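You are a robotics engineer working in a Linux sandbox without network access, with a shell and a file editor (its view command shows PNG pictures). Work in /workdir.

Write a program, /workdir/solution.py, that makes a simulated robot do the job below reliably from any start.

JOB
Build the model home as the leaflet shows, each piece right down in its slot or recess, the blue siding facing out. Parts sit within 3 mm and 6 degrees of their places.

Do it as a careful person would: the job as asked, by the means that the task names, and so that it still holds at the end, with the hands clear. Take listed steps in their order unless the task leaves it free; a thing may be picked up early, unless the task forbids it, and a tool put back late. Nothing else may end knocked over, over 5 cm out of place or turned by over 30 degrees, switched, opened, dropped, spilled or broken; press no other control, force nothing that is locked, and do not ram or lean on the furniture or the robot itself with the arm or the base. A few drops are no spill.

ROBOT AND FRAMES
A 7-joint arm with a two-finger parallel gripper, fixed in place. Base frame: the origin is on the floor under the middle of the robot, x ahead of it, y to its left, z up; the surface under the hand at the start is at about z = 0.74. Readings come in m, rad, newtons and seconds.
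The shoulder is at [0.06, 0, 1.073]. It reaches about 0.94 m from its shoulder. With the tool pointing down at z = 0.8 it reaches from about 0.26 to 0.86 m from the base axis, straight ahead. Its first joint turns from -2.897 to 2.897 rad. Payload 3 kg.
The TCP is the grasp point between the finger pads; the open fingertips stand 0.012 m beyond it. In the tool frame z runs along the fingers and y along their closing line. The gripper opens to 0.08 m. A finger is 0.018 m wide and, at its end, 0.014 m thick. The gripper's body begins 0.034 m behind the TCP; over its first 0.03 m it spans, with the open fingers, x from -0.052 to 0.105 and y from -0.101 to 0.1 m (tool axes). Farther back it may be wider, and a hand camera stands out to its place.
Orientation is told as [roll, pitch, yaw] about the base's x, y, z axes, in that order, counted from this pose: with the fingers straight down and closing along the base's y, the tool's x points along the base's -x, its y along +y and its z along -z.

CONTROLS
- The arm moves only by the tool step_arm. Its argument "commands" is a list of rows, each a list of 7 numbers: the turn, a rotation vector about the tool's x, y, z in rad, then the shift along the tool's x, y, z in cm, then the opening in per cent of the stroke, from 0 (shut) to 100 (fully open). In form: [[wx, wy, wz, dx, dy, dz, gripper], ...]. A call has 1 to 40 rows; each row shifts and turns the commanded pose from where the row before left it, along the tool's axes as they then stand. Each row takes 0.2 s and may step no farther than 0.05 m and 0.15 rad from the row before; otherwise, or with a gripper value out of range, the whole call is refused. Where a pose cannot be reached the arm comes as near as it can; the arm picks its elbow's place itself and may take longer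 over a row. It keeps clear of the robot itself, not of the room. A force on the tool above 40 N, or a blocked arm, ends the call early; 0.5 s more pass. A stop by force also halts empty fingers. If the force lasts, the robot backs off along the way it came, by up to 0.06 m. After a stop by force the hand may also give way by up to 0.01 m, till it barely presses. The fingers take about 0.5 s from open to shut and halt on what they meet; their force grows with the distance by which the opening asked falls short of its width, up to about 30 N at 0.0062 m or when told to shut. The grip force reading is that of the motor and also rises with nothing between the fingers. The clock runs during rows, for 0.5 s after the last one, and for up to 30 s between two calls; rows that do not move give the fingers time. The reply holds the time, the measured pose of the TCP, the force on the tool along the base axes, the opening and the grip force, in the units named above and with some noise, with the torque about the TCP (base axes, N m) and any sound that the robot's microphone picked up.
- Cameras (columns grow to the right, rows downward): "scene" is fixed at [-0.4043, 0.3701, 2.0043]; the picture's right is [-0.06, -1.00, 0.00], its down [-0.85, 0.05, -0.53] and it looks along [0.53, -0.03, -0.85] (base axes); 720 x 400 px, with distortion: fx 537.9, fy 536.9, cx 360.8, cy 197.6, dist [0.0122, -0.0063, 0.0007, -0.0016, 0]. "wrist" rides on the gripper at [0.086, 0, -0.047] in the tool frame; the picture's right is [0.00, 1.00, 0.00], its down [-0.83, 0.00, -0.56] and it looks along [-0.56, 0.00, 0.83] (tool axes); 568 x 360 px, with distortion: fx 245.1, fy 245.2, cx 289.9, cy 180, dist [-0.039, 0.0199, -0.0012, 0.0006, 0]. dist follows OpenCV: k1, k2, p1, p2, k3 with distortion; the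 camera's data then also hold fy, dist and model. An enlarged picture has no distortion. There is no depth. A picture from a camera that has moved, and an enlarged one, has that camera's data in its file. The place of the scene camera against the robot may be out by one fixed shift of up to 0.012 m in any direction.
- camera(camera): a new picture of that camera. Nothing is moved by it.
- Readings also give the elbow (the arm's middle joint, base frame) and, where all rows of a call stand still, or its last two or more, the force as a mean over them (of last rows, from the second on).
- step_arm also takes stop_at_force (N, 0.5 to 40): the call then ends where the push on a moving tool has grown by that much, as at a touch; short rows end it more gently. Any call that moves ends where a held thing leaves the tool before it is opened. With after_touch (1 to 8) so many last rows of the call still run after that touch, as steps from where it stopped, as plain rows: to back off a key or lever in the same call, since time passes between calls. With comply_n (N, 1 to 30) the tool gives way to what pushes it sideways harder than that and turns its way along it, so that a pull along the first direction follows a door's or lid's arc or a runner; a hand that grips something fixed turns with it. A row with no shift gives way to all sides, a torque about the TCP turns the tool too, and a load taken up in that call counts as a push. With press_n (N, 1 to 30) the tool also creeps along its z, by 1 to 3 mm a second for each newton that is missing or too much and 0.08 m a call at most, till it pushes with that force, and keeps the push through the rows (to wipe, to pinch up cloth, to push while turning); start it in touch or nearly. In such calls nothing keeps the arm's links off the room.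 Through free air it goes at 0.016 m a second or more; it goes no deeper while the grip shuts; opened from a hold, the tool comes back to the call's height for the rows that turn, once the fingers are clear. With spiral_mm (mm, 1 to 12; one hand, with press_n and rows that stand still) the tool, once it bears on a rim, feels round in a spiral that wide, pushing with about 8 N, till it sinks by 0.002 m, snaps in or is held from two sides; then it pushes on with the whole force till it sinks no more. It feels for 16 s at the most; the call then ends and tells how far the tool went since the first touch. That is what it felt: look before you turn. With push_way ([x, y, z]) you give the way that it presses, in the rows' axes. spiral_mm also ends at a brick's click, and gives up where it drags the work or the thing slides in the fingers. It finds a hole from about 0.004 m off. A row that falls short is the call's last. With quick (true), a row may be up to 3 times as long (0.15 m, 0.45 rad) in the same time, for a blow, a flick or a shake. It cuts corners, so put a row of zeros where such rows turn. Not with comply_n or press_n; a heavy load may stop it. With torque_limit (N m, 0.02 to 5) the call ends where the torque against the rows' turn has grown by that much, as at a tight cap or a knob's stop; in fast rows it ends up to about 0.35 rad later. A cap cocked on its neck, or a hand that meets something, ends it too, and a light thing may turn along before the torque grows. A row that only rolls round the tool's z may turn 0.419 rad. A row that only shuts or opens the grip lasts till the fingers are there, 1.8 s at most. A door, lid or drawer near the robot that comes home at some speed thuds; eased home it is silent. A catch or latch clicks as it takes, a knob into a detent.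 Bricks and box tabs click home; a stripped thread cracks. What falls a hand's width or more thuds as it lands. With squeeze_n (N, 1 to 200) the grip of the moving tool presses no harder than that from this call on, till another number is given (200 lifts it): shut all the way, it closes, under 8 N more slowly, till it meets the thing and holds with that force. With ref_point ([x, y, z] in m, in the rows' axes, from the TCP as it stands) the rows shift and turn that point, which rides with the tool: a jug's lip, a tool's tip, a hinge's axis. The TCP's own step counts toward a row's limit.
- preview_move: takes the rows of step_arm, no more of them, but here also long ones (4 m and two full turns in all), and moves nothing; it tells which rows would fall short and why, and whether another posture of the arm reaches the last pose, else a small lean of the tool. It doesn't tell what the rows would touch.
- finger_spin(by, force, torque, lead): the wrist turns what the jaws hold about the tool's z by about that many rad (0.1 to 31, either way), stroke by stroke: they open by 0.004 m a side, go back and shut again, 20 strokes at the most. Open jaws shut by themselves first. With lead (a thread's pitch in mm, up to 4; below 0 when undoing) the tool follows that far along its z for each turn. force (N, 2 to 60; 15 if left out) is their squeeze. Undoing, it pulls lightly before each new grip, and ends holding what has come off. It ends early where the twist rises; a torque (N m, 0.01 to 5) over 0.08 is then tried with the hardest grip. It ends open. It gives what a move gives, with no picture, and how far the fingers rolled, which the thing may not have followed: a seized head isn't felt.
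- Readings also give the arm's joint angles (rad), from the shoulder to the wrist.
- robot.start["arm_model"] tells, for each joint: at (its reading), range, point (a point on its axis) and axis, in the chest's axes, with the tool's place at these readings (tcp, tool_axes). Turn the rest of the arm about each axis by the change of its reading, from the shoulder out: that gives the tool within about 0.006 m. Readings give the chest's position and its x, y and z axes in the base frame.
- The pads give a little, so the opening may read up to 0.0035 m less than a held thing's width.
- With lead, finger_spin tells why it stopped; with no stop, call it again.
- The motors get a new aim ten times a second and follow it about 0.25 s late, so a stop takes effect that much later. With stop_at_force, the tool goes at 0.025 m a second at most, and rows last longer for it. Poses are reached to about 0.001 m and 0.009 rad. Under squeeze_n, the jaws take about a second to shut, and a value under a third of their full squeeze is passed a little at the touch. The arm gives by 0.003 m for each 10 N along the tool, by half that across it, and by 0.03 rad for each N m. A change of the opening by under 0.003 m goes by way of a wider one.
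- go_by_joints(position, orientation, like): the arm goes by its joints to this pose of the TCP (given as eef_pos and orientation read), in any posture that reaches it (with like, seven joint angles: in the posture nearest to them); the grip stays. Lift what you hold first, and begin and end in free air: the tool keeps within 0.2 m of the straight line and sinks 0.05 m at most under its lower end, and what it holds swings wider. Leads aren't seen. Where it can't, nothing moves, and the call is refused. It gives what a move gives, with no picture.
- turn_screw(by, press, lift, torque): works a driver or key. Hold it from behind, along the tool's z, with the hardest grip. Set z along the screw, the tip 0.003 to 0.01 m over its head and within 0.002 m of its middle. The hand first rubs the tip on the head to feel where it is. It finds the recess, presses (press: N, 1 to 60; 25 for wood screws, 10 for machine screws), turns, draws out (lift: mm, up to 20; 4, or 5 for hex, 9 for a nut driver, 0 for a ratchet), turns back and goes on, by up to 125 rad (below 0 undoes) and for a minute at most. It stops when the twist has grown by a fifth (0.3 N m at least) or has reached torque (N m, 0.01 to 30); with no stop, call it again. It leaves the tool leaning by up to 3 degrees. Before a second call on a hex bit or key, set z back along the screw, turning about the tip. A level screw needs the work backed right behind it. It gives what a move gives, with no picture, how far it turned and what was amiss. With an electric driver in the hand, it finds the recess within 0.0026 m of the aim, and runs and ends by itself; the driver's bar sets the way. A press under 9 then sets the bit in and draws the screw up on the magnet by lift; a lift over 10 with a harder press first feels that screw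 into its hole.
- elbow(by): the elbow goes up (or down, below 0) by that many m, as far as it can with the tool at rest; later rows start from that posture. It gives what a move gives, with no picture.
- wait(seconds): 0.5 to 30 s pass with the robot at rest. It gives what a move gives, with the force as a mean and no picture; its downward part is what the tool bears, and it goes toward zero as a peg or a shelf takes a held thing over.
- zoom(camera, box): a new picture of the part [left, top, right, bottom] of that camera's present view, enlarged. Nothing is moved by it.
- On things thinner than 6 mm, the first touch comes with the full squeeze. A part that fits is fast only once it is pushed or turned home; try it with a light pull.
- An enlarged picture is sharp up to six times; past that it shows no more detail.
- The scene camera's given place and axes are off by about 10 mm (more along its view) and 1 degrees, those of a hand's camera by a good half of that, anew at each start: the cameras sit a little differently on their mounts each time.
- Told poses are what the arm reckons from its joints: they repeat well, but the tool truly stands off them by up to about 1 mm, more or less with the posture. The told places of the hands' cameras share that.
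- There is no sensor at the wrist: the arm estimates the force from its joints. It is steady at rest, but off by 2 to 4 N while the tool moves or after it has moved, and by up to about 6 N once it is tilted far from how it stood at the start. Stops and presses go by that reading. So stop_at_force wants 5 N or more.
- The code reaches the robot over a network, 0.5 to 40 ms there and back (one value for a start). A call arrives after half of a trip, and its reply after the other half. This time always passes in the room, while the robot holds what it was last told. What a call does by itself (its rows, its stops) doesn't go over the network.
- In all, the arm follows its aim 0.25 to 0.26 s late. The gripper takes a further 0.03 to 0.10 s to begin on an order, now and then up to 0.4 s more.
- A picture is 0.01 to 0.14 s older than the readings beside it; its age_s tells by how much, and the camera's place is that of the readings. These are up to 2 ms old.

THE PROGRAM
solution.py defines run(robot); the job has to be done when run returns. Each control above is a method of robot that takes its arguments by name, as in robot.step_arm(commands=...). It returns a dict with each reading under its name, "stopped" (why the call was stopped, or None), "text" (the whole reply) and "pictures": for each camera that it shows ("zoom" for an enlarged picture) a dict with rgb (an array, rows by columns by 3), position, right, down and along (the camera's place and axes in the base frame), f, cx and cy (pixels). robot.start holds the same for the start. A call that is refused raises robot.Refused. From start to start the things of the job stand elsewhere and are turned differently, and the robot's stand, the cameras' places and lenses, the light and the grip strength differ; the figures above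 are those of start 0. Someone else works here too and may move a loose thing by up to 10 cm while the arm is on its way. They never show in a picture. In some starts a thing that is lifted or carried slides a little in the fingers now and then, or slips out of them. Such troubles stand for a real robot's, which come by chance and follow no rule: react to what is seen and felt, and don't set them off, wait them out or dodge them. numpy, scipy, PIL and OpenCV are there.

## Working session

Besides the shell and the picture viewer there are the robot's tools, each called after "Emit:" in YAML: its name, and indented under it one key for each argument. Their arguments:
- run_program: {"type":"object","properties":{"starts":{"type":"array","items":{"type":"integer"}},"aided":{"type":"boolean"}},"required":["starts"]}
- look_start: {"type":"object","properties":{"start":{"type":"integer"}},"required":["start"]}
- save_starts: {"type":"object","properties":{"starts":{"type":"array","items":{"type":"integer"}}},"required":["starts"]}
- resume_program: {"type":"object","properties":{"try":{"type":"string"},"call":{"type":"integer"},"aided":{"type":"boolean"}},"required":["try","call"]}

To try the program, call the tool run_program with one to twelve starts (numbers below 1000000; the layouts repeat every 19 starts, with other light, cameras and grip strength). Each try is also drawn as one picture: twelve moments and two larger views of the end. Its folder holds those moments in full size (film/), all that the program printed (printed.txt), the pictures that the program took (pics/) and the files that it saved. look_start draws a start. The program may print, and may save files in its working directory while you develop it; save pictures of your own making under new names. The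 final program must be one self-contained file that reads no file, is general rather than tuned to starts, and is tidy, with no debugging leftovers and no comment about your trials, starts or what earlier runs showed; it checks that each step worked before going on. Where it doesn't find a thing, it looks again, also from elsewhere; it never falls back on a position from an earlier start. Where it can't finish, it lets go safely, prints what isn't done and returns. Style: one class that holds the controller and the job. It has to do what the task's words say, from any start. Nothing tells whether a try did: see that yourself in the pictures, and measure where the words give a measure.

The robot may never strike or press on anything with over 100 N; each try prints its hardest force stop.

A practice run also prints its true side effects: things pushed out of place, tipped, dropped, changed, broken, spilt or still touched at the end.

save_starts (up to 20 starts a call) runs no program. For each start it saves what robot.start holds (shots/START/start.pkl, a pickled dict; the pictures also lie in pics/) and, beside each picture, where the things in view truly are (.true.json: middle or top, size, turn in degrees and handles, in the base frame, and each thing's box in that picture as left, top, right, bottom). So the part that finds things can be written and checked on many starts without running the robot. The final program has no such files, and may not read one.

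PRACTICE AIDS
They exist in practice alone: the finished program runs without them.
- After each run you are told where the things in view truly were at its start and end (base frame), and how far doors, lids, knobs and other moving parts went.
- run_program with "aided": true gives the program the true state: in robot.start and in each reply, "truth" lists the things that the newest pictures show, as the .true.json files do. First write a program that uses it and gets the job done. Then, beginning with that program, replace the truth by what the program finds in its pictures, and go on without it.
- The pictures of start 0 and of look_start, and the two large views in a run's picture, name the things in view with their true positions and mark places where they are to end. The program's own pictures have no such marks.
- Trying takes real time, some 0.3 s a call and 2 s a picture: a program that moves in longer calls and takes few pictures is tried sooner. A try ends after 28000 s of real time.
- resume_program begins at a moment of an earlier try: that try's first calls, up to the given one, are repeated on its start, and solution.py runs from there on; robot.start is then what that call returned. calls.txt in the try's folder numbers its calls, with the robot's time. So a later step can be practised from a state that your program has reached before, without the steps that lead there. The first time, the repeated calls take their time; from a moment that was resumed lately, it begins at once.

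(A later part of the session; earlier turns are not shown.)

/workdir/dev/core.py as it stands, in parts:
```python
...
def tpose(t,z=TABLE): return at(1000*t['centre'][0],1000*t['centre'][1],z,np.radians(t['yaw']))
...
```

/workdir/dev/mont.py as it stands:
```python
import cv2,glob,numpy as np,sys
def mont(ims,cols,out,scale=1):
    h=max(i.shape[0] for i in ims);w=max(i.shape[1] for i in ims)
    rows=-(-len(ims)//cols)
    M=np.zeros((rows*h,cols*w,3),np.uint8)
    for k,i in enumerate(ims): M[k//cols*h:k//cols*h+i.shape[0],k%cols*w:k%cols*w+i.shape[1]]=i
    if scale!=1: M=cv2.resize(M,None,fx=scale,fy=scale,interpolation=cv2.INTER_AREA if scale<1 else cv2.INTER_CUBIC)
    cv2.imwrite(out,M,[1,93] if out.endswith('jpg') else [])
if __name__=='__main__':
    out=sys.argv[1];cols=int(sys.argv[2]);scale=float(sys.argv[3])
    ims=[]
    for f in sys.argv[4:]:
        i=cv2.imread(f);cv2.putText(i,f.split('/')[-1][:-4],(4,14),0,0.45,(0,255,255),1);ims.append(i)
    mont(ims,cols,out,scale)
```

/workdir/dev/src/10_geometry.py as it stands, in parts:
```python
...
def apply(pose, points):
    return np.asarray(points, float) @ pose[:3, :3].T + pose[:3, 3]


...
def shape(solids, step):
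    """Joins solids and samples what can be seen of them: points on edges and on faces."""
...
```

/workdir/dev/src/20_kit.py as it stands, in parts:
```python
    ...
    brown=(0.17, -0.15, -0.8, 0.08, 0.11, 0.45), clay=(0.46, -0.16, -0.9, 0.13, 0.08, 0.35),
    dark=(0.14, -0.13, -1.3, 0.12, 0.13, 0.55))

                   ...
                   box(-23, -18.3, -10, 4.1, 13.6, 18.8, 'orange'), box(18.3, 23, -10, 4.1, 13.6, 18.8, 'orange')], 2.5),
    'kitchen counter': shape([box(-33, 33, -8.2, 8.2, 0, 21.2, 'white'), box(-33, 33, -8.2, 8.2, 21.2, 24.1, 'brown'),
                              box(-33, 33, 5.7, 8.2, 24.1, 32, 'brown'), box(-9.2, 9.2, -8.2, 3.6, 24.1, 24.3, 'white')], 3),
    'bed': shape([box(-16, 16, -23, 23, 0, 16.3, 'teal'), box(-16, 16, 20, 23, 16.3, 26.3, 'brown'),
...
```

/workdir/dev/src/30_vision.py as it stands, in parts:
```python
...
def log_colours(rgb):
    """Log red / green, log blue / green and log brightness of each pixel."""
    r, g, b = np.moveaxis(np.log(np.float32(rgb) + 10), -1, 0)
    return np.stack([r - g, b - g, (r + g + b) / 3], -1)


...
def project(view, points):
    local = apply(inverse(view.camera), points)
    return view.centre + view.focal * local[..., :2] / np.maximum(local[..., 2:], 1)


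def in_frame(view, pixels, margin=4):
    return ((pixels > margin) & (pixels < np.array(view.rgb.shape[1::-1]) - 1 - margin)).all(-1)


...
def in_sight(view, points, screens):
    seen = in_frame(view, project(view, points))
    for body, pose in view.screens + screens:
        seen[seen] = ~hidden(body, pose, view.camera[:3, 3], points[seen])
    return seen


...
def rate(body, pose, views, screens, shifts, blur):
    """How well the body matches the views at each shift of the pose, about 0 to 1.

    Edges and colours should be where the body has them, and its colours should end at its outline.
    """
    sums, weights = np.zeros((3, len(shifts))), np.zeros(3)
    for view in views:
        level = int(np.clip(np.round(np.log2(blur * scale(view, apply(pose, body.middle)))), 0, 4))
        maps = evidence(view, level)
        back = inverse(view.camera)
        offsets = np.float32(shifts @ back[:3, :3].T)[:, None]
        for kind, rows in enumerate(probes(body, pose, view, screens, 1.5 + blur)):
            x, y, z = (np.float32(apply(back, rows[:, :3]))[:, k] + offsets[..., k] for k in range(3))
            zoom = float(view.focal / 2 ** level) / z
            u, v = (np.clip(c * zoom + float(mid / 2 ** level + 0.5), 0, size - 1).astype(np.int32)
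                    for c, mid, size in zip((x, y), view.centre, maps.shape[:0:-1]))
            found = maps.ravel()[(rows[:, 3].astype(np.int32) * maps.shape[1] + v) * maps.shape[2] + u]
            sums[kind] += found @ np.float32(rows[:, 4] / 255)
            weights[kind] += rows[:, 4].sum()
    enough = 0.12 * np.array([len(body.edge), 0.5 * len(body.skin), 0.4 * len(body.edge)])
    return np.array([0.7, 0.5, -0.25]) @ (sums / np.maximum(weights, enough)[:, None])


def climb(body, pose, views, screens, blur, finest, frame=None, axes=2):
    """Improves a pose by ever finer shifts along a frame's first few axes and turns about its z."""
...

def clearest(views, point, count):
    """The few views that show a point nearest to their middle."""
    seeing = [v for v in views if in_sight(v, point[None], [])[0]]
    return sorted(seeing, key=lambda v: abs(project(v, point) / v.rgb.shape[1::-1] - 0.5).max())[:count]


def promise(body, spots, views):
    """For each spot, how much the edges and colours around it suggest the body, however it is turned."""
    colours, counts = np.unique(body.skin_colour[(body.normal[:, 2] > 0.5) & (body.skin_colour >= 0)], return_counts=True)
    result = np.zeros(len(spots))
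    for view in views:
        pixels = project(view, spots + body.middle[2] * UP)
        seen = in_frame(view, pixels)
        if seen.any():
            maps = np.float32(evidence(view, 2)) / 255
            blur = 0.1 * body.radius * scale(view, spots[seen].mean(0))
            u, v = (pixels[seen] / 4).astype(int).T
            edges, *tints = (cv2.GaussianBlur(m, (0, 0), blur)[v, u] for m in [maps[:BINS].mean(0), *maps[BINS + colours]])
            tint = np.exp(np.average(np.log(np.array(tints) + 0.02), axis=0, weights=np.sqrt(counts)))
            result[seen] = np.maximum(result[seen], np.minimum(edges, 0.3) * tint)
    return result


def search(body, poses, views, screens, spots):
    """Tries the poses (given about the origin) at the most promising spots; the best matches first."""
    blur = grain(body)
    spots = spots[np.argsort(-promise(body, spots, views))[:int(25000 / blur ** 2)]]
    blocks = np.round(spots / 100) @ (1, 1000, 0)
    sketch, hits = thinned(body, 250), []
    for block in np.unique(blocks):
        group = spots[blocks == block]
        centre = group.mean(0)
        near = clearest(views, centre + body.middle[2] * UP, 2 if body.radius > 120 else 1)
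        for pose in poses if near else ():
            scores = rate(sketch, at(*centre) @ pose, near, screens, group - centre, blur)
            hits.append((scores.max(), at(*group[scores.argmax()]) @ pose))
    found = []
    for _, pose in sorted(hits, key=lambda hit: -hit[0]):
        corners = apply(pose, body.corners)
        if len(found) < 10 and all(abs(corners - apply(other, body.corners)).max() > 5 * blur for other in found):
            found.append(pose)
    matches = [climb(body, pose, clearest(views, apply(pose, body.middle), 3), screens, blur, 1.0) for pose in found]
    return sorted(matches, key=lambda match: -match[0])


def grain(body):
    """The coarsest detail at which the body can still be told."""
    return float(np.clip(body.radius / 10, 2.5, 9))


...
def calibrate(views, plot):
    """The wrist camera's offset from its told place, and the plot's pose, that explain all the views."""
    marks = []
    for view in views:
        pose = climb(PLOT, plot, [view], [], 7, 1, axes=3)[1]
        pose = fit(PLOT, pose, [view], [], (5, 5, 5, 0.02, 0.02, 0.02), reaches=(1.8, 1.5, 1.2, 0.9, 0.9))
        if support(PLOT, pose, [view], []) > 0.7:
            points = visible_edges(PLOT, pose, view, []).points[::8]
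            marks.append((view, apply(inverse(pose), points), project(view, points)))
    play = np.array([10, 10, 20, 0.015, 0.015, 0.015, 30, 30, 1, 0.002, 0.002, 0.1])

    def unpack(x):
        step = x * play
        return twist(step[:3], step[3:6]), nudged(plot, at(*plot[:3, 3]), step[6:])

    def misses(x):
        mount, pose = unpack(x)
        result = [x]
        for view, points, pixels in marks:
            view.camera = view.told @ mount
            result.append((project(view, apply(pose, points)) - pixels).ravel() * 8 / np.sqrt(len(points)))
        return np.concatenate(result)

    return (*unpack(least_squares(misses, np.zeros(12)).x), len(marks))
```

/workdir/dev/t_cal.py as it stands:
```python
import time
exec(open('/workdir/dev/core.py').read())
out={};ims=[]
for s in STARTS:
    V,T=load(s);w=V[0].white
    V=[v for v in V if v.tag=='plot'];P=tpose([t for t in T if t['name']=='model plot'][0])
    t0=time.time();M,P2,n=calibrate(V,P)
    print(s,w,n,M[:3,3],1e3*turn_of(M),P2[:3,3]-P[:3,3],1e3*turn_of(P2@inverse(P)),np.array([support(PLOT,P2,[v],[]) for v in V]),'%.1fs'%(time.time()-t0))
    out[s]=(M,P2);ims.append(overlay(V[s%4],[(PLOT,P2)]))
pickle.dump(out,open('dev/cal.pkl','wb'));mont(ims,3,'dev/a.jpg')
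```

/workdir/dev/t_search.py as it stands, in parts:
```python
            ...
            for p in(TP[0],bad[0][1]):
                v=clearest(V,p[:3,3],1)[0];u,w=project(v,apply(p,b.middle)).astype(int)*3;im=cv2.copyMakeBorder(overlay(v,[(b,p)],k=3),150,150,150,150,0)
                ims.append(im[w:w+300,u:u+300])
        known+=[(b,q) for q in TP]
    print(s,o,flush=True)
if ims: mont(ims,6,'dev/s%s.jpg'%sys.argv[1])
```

View /workdir/dev/a.jpg

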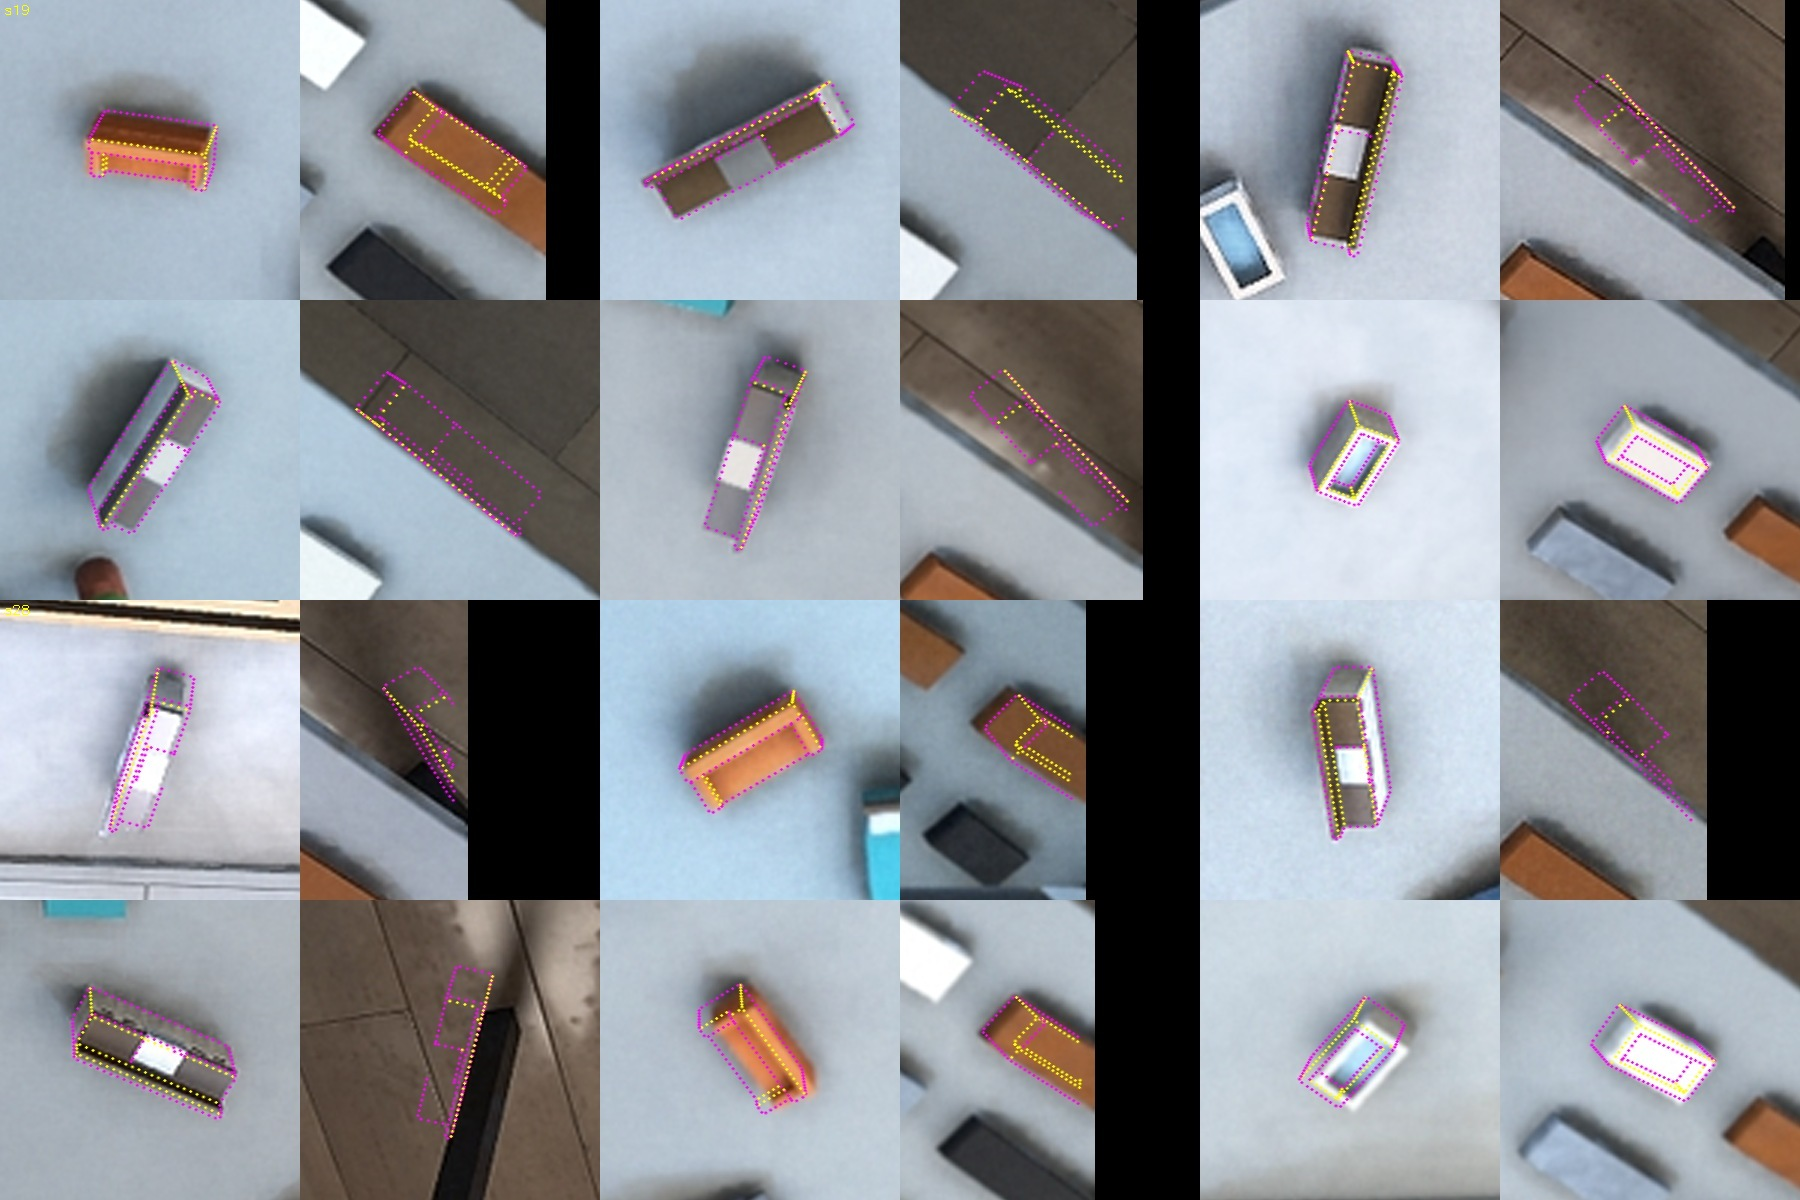

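```bash
cd /workdir; export OMP_NUM_THREADS=1; python3 - <<'E'
p='dev/src/30_vision.py';s=open(p).read()
s=s.replace('''            tint = np.exp(np.average(np.log(np.array(tints) + 0.02), axis=0, weights=np.sqrt(counts)))
            result[seen] = np.maximum(result[seen], np.minimum(edges, 0.3) * tint)
''','''            tint = np.exp(np.average(np.log(np.array(tints) + 0.1), axis=0, weights=np.sqrt(counts)))
            pale = np.uint8(log_colours(view.rgb[::4, ::4])[..., 2] > view.white[2] - 0.6)
            table = cv2.morphologyEx(pale, cv2.MORPH_CLOSE, np.ones((int(7 * blur) | 1,) * 2))[v, u]
            result[seen] = np.maximum(result[seen], np.minimum(edges, 0.45) * tint * (0.2 + table))
''')
a=s.index('def clearest(');b=s.index('def promise(')
s=s[:a]+'''def clearest(body, pose, views, count):
    """The few views that show the body nearest to their middle; a small body must show whole."""
    middle, corners = apply(pose, body.middle), apply(pose, body.corners)
    seeing = [view for view in views if in_sight(view, middle[None], [])[0]]
    whole = [view for view in seeing if in_frame(view, project(view, corners), 0).all()]
    return sorted(whole or seeing, key=lambda view: abs(project(view, middle) / view.rgb.shape[1::-1] - 0.5).max())[:count]


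'''+s[b:]
s=s.replace("clearest(views, centre + body.middle[2] * UP, 2 if","clearest(body, at(*centre), views, 2 if")
s=s.replace('''    matches = [climb(body, pose, clearest(views, apply(pose, body.middle), 3), screens, blur, 1.0) for pose in found]
    return sorted(matches, key=lambda match: -match[0])
''','''    matches = []
    for pose in found:
        near = clearest(body, pose, views, 3)
        score, pose = climb(body, pose, near, screens, blur, 1.0)
        shown = max([in_frame(view, project(view, apply(pose, body.corners)), 0).mean() for view in near], default=0)
        matches.append((score * (0.7 + 0.3 * shown), pose))
    return sorted(matches, key=lambda match: -match[0])
''').replace("; a small body must show whole.","; those that show it whole if there are any.")
s=s.replace('''        pose = climb(PLOT, plot, [view], [], 7, 1, axes=3)[1]''','''        pose = climb(PLOT, plot, [view], [], 10, 1, axes=3)[1]''')
s=s.replace('''    return (*unpack(least_squares(misses, np.zeros(12)).x), len(marks))''','''    x=least_squares(misses, np.zeros(12), loss='soft_l1').x;misses(x)
    print([round(float(abs(project(view, apply(unpack(x)[1], points)) - pixels).mean()),2) for view,points,pixels in marks],end=' ')
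    return (*unpack(x), len(marks))''')
open(p,'w').write(s)
p='dev/t_search.py';s=open(p).read()
s=s.replace("clearest(V,p[:3,3],1)","clearest(b,p,V,1)")
open(p,'w').write(s)
p='dev/t_cal.py';s=open(p).read()
s=s.replace("V=[v for v in V if v.tag=='plot'];P=tpose([t for t in T if t['name']=='model plot'][0])","P=tpose([t for t in T if t['name']=='model plot'][0]);V=[v for v in V if v.tag=='plot']+clearest(PLOT,P,[v for v in V if v.tag=='survey'],2)").replace("print(s,w,","print(s,")
open(p,'w').write(s)
E
python3 dev/t_cal.py; rm dev/s??.jpg; timeout 500 python3 dev/t_search.py 19 20 22 24 25 27 > /tmp/o1 & timeout 500 python3 dev/t_search.py 28 32 33 34 35 37; wait; cat /tmp/o1
```

```text
[0.16, 0.2, 0.23, 0.12, 0.18, 0.17] 19 6 [2.18 3.05 4.37] [-3.98 -0.54 -4.77] [ 1.07  0.04 -0.99] [-2.17  1.73 -7.77] [0.97 0.87 0.87 0.93 0.79 0.88] 1.4s
[0.09, 0.21, 0.18, 0.07, 0.05] 20 5 [ 3.77 -0.28 -3.35] [-0.46 12.93  7.36] [-1.33 -1.41 -0.93] [ 0.14  2.13 -3.59] [0.94 0.92 0.97 0.91 0.8 ] 1.1s
[0.09, 0.1, 0.13, 0.12, 0.12, 0.21] 22 6 [2.21 3.97 1.15] [1.09 1.11 2.11] [-1.03 -0.45 -0.4 ] [ 0.67 -0.41 -2.05] [0.88 0.85 0.97 0.95 0.91 0.8 ] 1.4s
[0.17, 0.08, 0.1, 0.14, 0.14, 0.16] 24 6 [ 1.83  1.98 15.25] [ 3.33  1.38 -5.66] [ 1.    0.77 -0.3 ] [-2.37 -1.95 -9.16] [0.95 0.96 0.85 0.91 0.79 0.74] 1.4s
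[0.19, 0.27, 0.1, 0.17, 0.14] 25 5 [ -2.7    4.88 -23.31] [-1.35  2.23  0.09] [0.53 0.46 0.13] [2.19 0.02 3.46] [0.91 0.9  0.96 0.96 0.84] 1.2s
[0.21, 0.38, 0.12, 0.3, 0.27] 27 5 [-9.7  -0.82  2.85] [ 4.61 -0.77 -3.37] [-0.75  1.2  -0.12] [-2.83  3.44  5.74] [0.95 0.86 0.87 0.96 0.8 ] 1.2s
[0.16, 0.16, 0.19, 0.17, 0.1] 28 5 [-0.27  2.7  -5.67] [-0.85 -1.14 -6.21] [1.4  0.37 0.64] [1.94 0.87 1.08] [0.96 0.9  0.96 0.95 0.85] 1.3s
[0.12, 0.27, 0.29, 0.26, 0.22] 32 5 [4.18 5.32 4.36] [  5.78 -10.05  -1.39] [-0.15 -0.36 -0.94] [2.49 3.98 3.36] [0.82 0.93 0.85 0.84 0.84 0.2 ] 1.4s
[0.23, 0.39, 0.15, 0.27, 0.14, 0.13] 33 6 [-2.75 -1.93  0.33] [-2.82 -0.55 -7.35] [-0.62  0.15 -0.35] [-3.42  3.12  3.66] [0.96 0.92 0.9  0.85 0.88 0.87] 1.4s
[0.07, 0.1, 0.07, 0.06, 0.05, 0.14] 34 6 [ 4.92  3.87 -0.18] [-0.87  2.11  1.14] [-0.45  1.49 -0.71] [0.46 0.2  0.53] [0.96 0.88 0.98 0.97 0.92 0.94] 1.4s
[0.31, 0.21, 0.22, 0.21, 0.28] 35 5 [ 0.05 -9.42 -9.27] [ 5.46 12.2  10.57] [-1.1  -0.17 -0.62] [-3.56 -2.23  1.23] [0.68 0.93 0.93 0.83 0.07 0.82] 1.4s
[0.27, 0.37, 0.27, 0.26] 37 4 [-2.91 -2.53  8.36] [ 2.42 -2.16 -1.43] [ 0.29 -0.61  0.44] [ 2.26 -7.45 -8.64] [0.88 0.87 0.81 0.92 0.23] 1.2s
28 roof 0.85/0.00 2.3s| bed 0.83/0.45 1.6s| tree 0.79/0.46 0.5s| porc 0.67/0.40 0.7s| sofa 0.73/0.57 1.8s| step 0.78/0.44 2.0s| bath 0.77/0.54 1.2s| kitc 0.46/0.52 1.3s !!| 
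32 roof 0.85/0.38 2.2s| bed 0.78/0.47 1.5s| tree 0.76/0.39 0.5s| porc 0.70/0.40 0.8s| sofa 0.73/0.65 1.8s| step 0.70/0.45 1.9s| bath 0.73/0.51 1.1s| kitc 0.66/0.52 1.1s| 
33 roof 0.77/0.53 2.1s| bed 0.86/0.45 1.1s| tree 0.80/0.42 0.7s| porc 0.73/0.41 0.8s| sofa 0.79/0.70 1.7s| step 0.75/0.43 2.1s| bath 0.88/0.53 1.0s| kitc 0.57/0.50 1.1s| 
34 roof 0.74/0.45 2.3s| bed 0.84/0.38 1.5s| tree 0.79/0.48 0.5s| porc 0.80/0.40 0.7s| sofa 0.83/0.55 1.3s| step 0.80/0.48 1.7s| bath 0.68/0.47 1.1s| kitc 0.63/0.54 1.0s| 
35 roof 0.70/0.29 2.0s| bed 0.84/0.44 1.3s| tree 0.80/0.33 0.5s| porc 0.74/0.40 0.8s| sofa 0.76/0.65 1.2s| step 0.76/0.44 1.9s| bath 0.53/0.53 1.0s !!| kitc 0.67/0.57 1.1s| 
37 roof 0.73/0.48 2.2s| bed 0.82/0.00 1.0s| tree 0.74/0.41 0.5s| porc 0.77/0.40 0.7s| sofa 0.75/0.56 1.5s| step 0.76/0.43 1.9s| bath 0.64/0.51 1.1s| kitc 0.73/0.45 1.1s| 
19 roof 0.82/0.48 2.3s| bed 0.83/0.39 1.6s| tree 0.88/0.40 0.5s| porc 0.73/0.42 0.7s| sofa 0.72/0.72 1.7s !!| step 0.73/0.51 1.9s| bath 0.83/0.49 1.2s| kitc 0.00/0.55 1.0s !!| 
20 roof 0.75/0.37 2.2s| bed 0.84/0.45 1.6s| tree 0.79/0.45 0.6s| porc 0.78/0.39 0.9s| sofa 0.74/0.00 1.8s| step 0.78/0.47 2.2s| bath 0.75/0.51 1.3s| kitc 0.73/0.58 1.4s| 
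22 roof 0.85/0.61 2.1s| bed 0.79/0.50 1.3s| tree 0.82/0.30 0.5s| porc 0.74/0.40 0.8s| sofa 0.78/0.72 1.5s| step 0.79/0.44 FLIP 2.0s| bath 0.85/0.51 1.0s| kitc 0.00/0.57 0.9s !!| 
24 roof 0.78/0.40 2.0s| bed 0.82/0.44 1.5s| tree 0.78/0.47 0.5s| porc 0.72/0.40 0.8s| sofa 0.80/0.60 1.5s| step 0.76/0.44 1.7s| bath 0.67/0.53 1.0s| kitc 0.53/0.59 1.0s !!| 
25 roof 0.73/0.18 1.8s| bed 0.84/0.46 1.4s| tree 0.82/0.42 0.5s| porc 0.76/0.39 0.9s| sofa 0.79/0.66 1.4s| step 0.77/0.45 1.8s| bath 0.50/0.51 1.1s !!| kitc 0.74/0.55 1.1s| 
27 roof 0.73/0.33 2.0s| bed 0.88/0.00 1.3s| tree 0.81/0.32 0.6s| porc 0.82/0.41 0.7s| sofa 0.78/0.35 1.3s| step 0.76/0.42 1.7s| bath 0.83/0.47 1.0s| kitc 0.70/0.51 0.9s| 
```

```bash
cd /workdir; export OMP_NUM_THREADS=1; python3 - <<'E'
p='dev/src/30_vision.py';s=open(p).read()
a=s.index('    matches = []\n    for pose in found');b=s.index('def grain(')
s=s[:a]+'''    matches = []
    for pose in found:
        near = clearest(body, pose, views, 2)
        tries = [climb(body, pose, [view], screens, blur, 1.0) for view in near]
        if tries:
            shown = max(in_frame(view, project(view, apply(pose, body.corners)), 0).mean() for view in near)
            score, pose = max(tries, key=lambda match: match[0])
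            matches.append((score * (0.7 + 0.3 * shown), pose))
    return sorted(matches, key=lambda match: -match[0])


'''+s[b:]
s=s.replace("int(25000 / blur ** 2)","int(50000 / blur ** 2)").replace("len(found) < 10","len(found) < 16")
s=s.replace('''    x=least_squares(misses, np.zeros(12), loss='soft_l1').x;misses(x)
    print([round(float(abs(project(view, apply(unpack(x)[1], points)) - pixels).mean()),2) for view,points,pixels in marks],end=' ')
    return (*unpack(x), len(marks))''','''    return (*unpack(least_squares(misses, np.zeros(12), loss='soft_l1').x), len(marks))''')
s=s.replace("return np.array([0.7, 0.5, -0.25]) @","return np.array([0.8, 0.4, -0.3]) @")
open(p,'w').write(s)
p='dev/src/20_kit.py';s=open(p).read()
s=s.replace("    dark=(0.14, -0.13, -1.3, 0.12, 0.13, 0.55))","    worktop=(0.13, -0.12, -0.55, 0.08, 0.1, 0.45), dark=(0.14, -0.13, -1.3, 0.12, 0.13, 0.55))")
s=s.replace("21.2, 24.1, 'brown')","21.2, 24.1, 'worktop')").replace("24.1, 32, 'brown')","24.1, 32, 'worktop')")
open(p,'w').write(s)
E
rm -f dev/s??.jpg; timeout 500 python3 dev/t_search.py 19 20 22 24 25 27 > /tmp/o1 & timeout 500 python3 dev/t_search.py 28 32 33 34 35 37; wait; cat /tmp/o1;  python3 dev/mont.py dev/a.jpg 1 0.8 dev/s??.jpg
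```

```text
28 roof 0.84/0.36 3.1s| bed 0.87/0.45 2.2s| tree 0.87/0.57 0.7s| porc 0.68/0.42 1.1s| sofa 0.77/0.56 2.3s| step 0.82/0.56 2.6s| bath 0.84/0.52 1.6s| kitc 0.60/0.57 FLIP 2.0s| 
32 roof 0.83/0.37 2.7s| bed 0.82/0.42 2.0s| tree 0.81/0.57 0.7s| porc 0.72/0.44 1.2s| sofa 0.78/0.63 2.3s| step 0.74/0.59 2.8s| bath 0.80/0.51 1.6s| kitc 0.73/0.56 1.6s| 
33 roof 0.77/0.50 3.1s| bed 0.87/0.42 2.0s| tree 0.84/0.62 0.8s| porc 0.74/0.46 1.2s| sofa 0.81/0.69 2.4s| step 0.79/0.54 2.7s| bath 0.89/0.55 1.6s| kitc 0.74/0.66 1.8s| 
34 roof 0.80/0.41 2.9s| bed 0.87/0.44 2.2s| tree 0.84/0.56 0.8s| porc 0.82/0.48 1.2s| sofa 0.86/0.59 2.2s| step 0.83/0.64 2.5s| bath 0.71/0.52 1.5s| kitc 0.69/0.69 1.6s !!| 
35 roof 0.69/0.40 2.8s| bed 0.88/0.41 2.3s| tree 0.85/0.57 0.7s| porc 0.75/0.45 1.2s| sofa 0.79/0.67 2.2s| step 0.78/0.55 FLIP 2.7s| bath 0.60/0.51 1.6s| kitc 0.71/0.55 1.5s| 
37 roof 0.81/0.44 3.0s| bed 0.83/0.44 2.0s| tree 0.79/0.49 0.8s| porc 0.84/0.42 1.3s| sofa 0.77/0.68 2.3s| step 0.76/0.53 3.1s| bath 0.68/0.55 1.4s| kitc 0.75/0.69 1.7s| 
19 roof 0.80/0.37 3.2s| bed 0.86/0.47 2.1s| tree 0.90/0.47 0.7s| porc 0.73/0.48 1.1s| sofa 0.75/0.69 2.0s| step 0.77/0.58 2.4s| bath 0.93/0.62 1.6s| kitc 0.00/0.53 1.5s !!| 
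20 roof 0.74/0.41 2.8s| bed 0.88/0.45 2.2s| tree 0.84/0.58 0.8s| porc 0.80/0.41 1.4s| sofa 0.79/0.49 2.7s| step 0.79/0.58 3.1s| bath 0.82/0.54 1.9s| kitc 0.71/0.56 2.3s| 
22 roof 0.83/0.47 3.2s| bed 0.81/0.46 1.9s| tree 0.86/0.38 0.7s| porc 0.75/0.42 1.1s| sofa 0.81/0.70 2.1s| step 0.85/0.49 FLIP 2.4s| bath 0.94/0.54 1.6s| kitc 0.72/0.56 1.4s| 
24 roof 0.79/0.38 2.7s| bed 0.86/0.43 2.2s| tree 0.83/0.57 0.7s| porc 0.74/0.45 1.2s| sofa 0.83/0.59 2.3s| step 0.80/0.57 2.6s| bath 0.74/0.53 1.6s| kitc 0.63/0.54 1.6s| 
25 roof 0.72/0.45 2.5s| bed 0.87/0.45 2.7s| tree 0.85/0.49 0.7s| porc 0.76/0.46 1.3s| sofa 0.79/0.65 2.3s| step 0.81/0.57 2.6s| bath 0.50/0.53 1.6s !!| kitc 0.76/0.55 1.8s| 
27 roof 0.72/0.31 2.9s| bed 0.91/0.44 1.9s| tree 0.82/0.50 0.7s| porc 0.84/0.47 1.1s| sofa 0.81/0.50 1.8s| step 0.78/0.54 2.7s| bath 0.93/0.51 1.4s| kitc 0.71/0.57 1.1s| 
```

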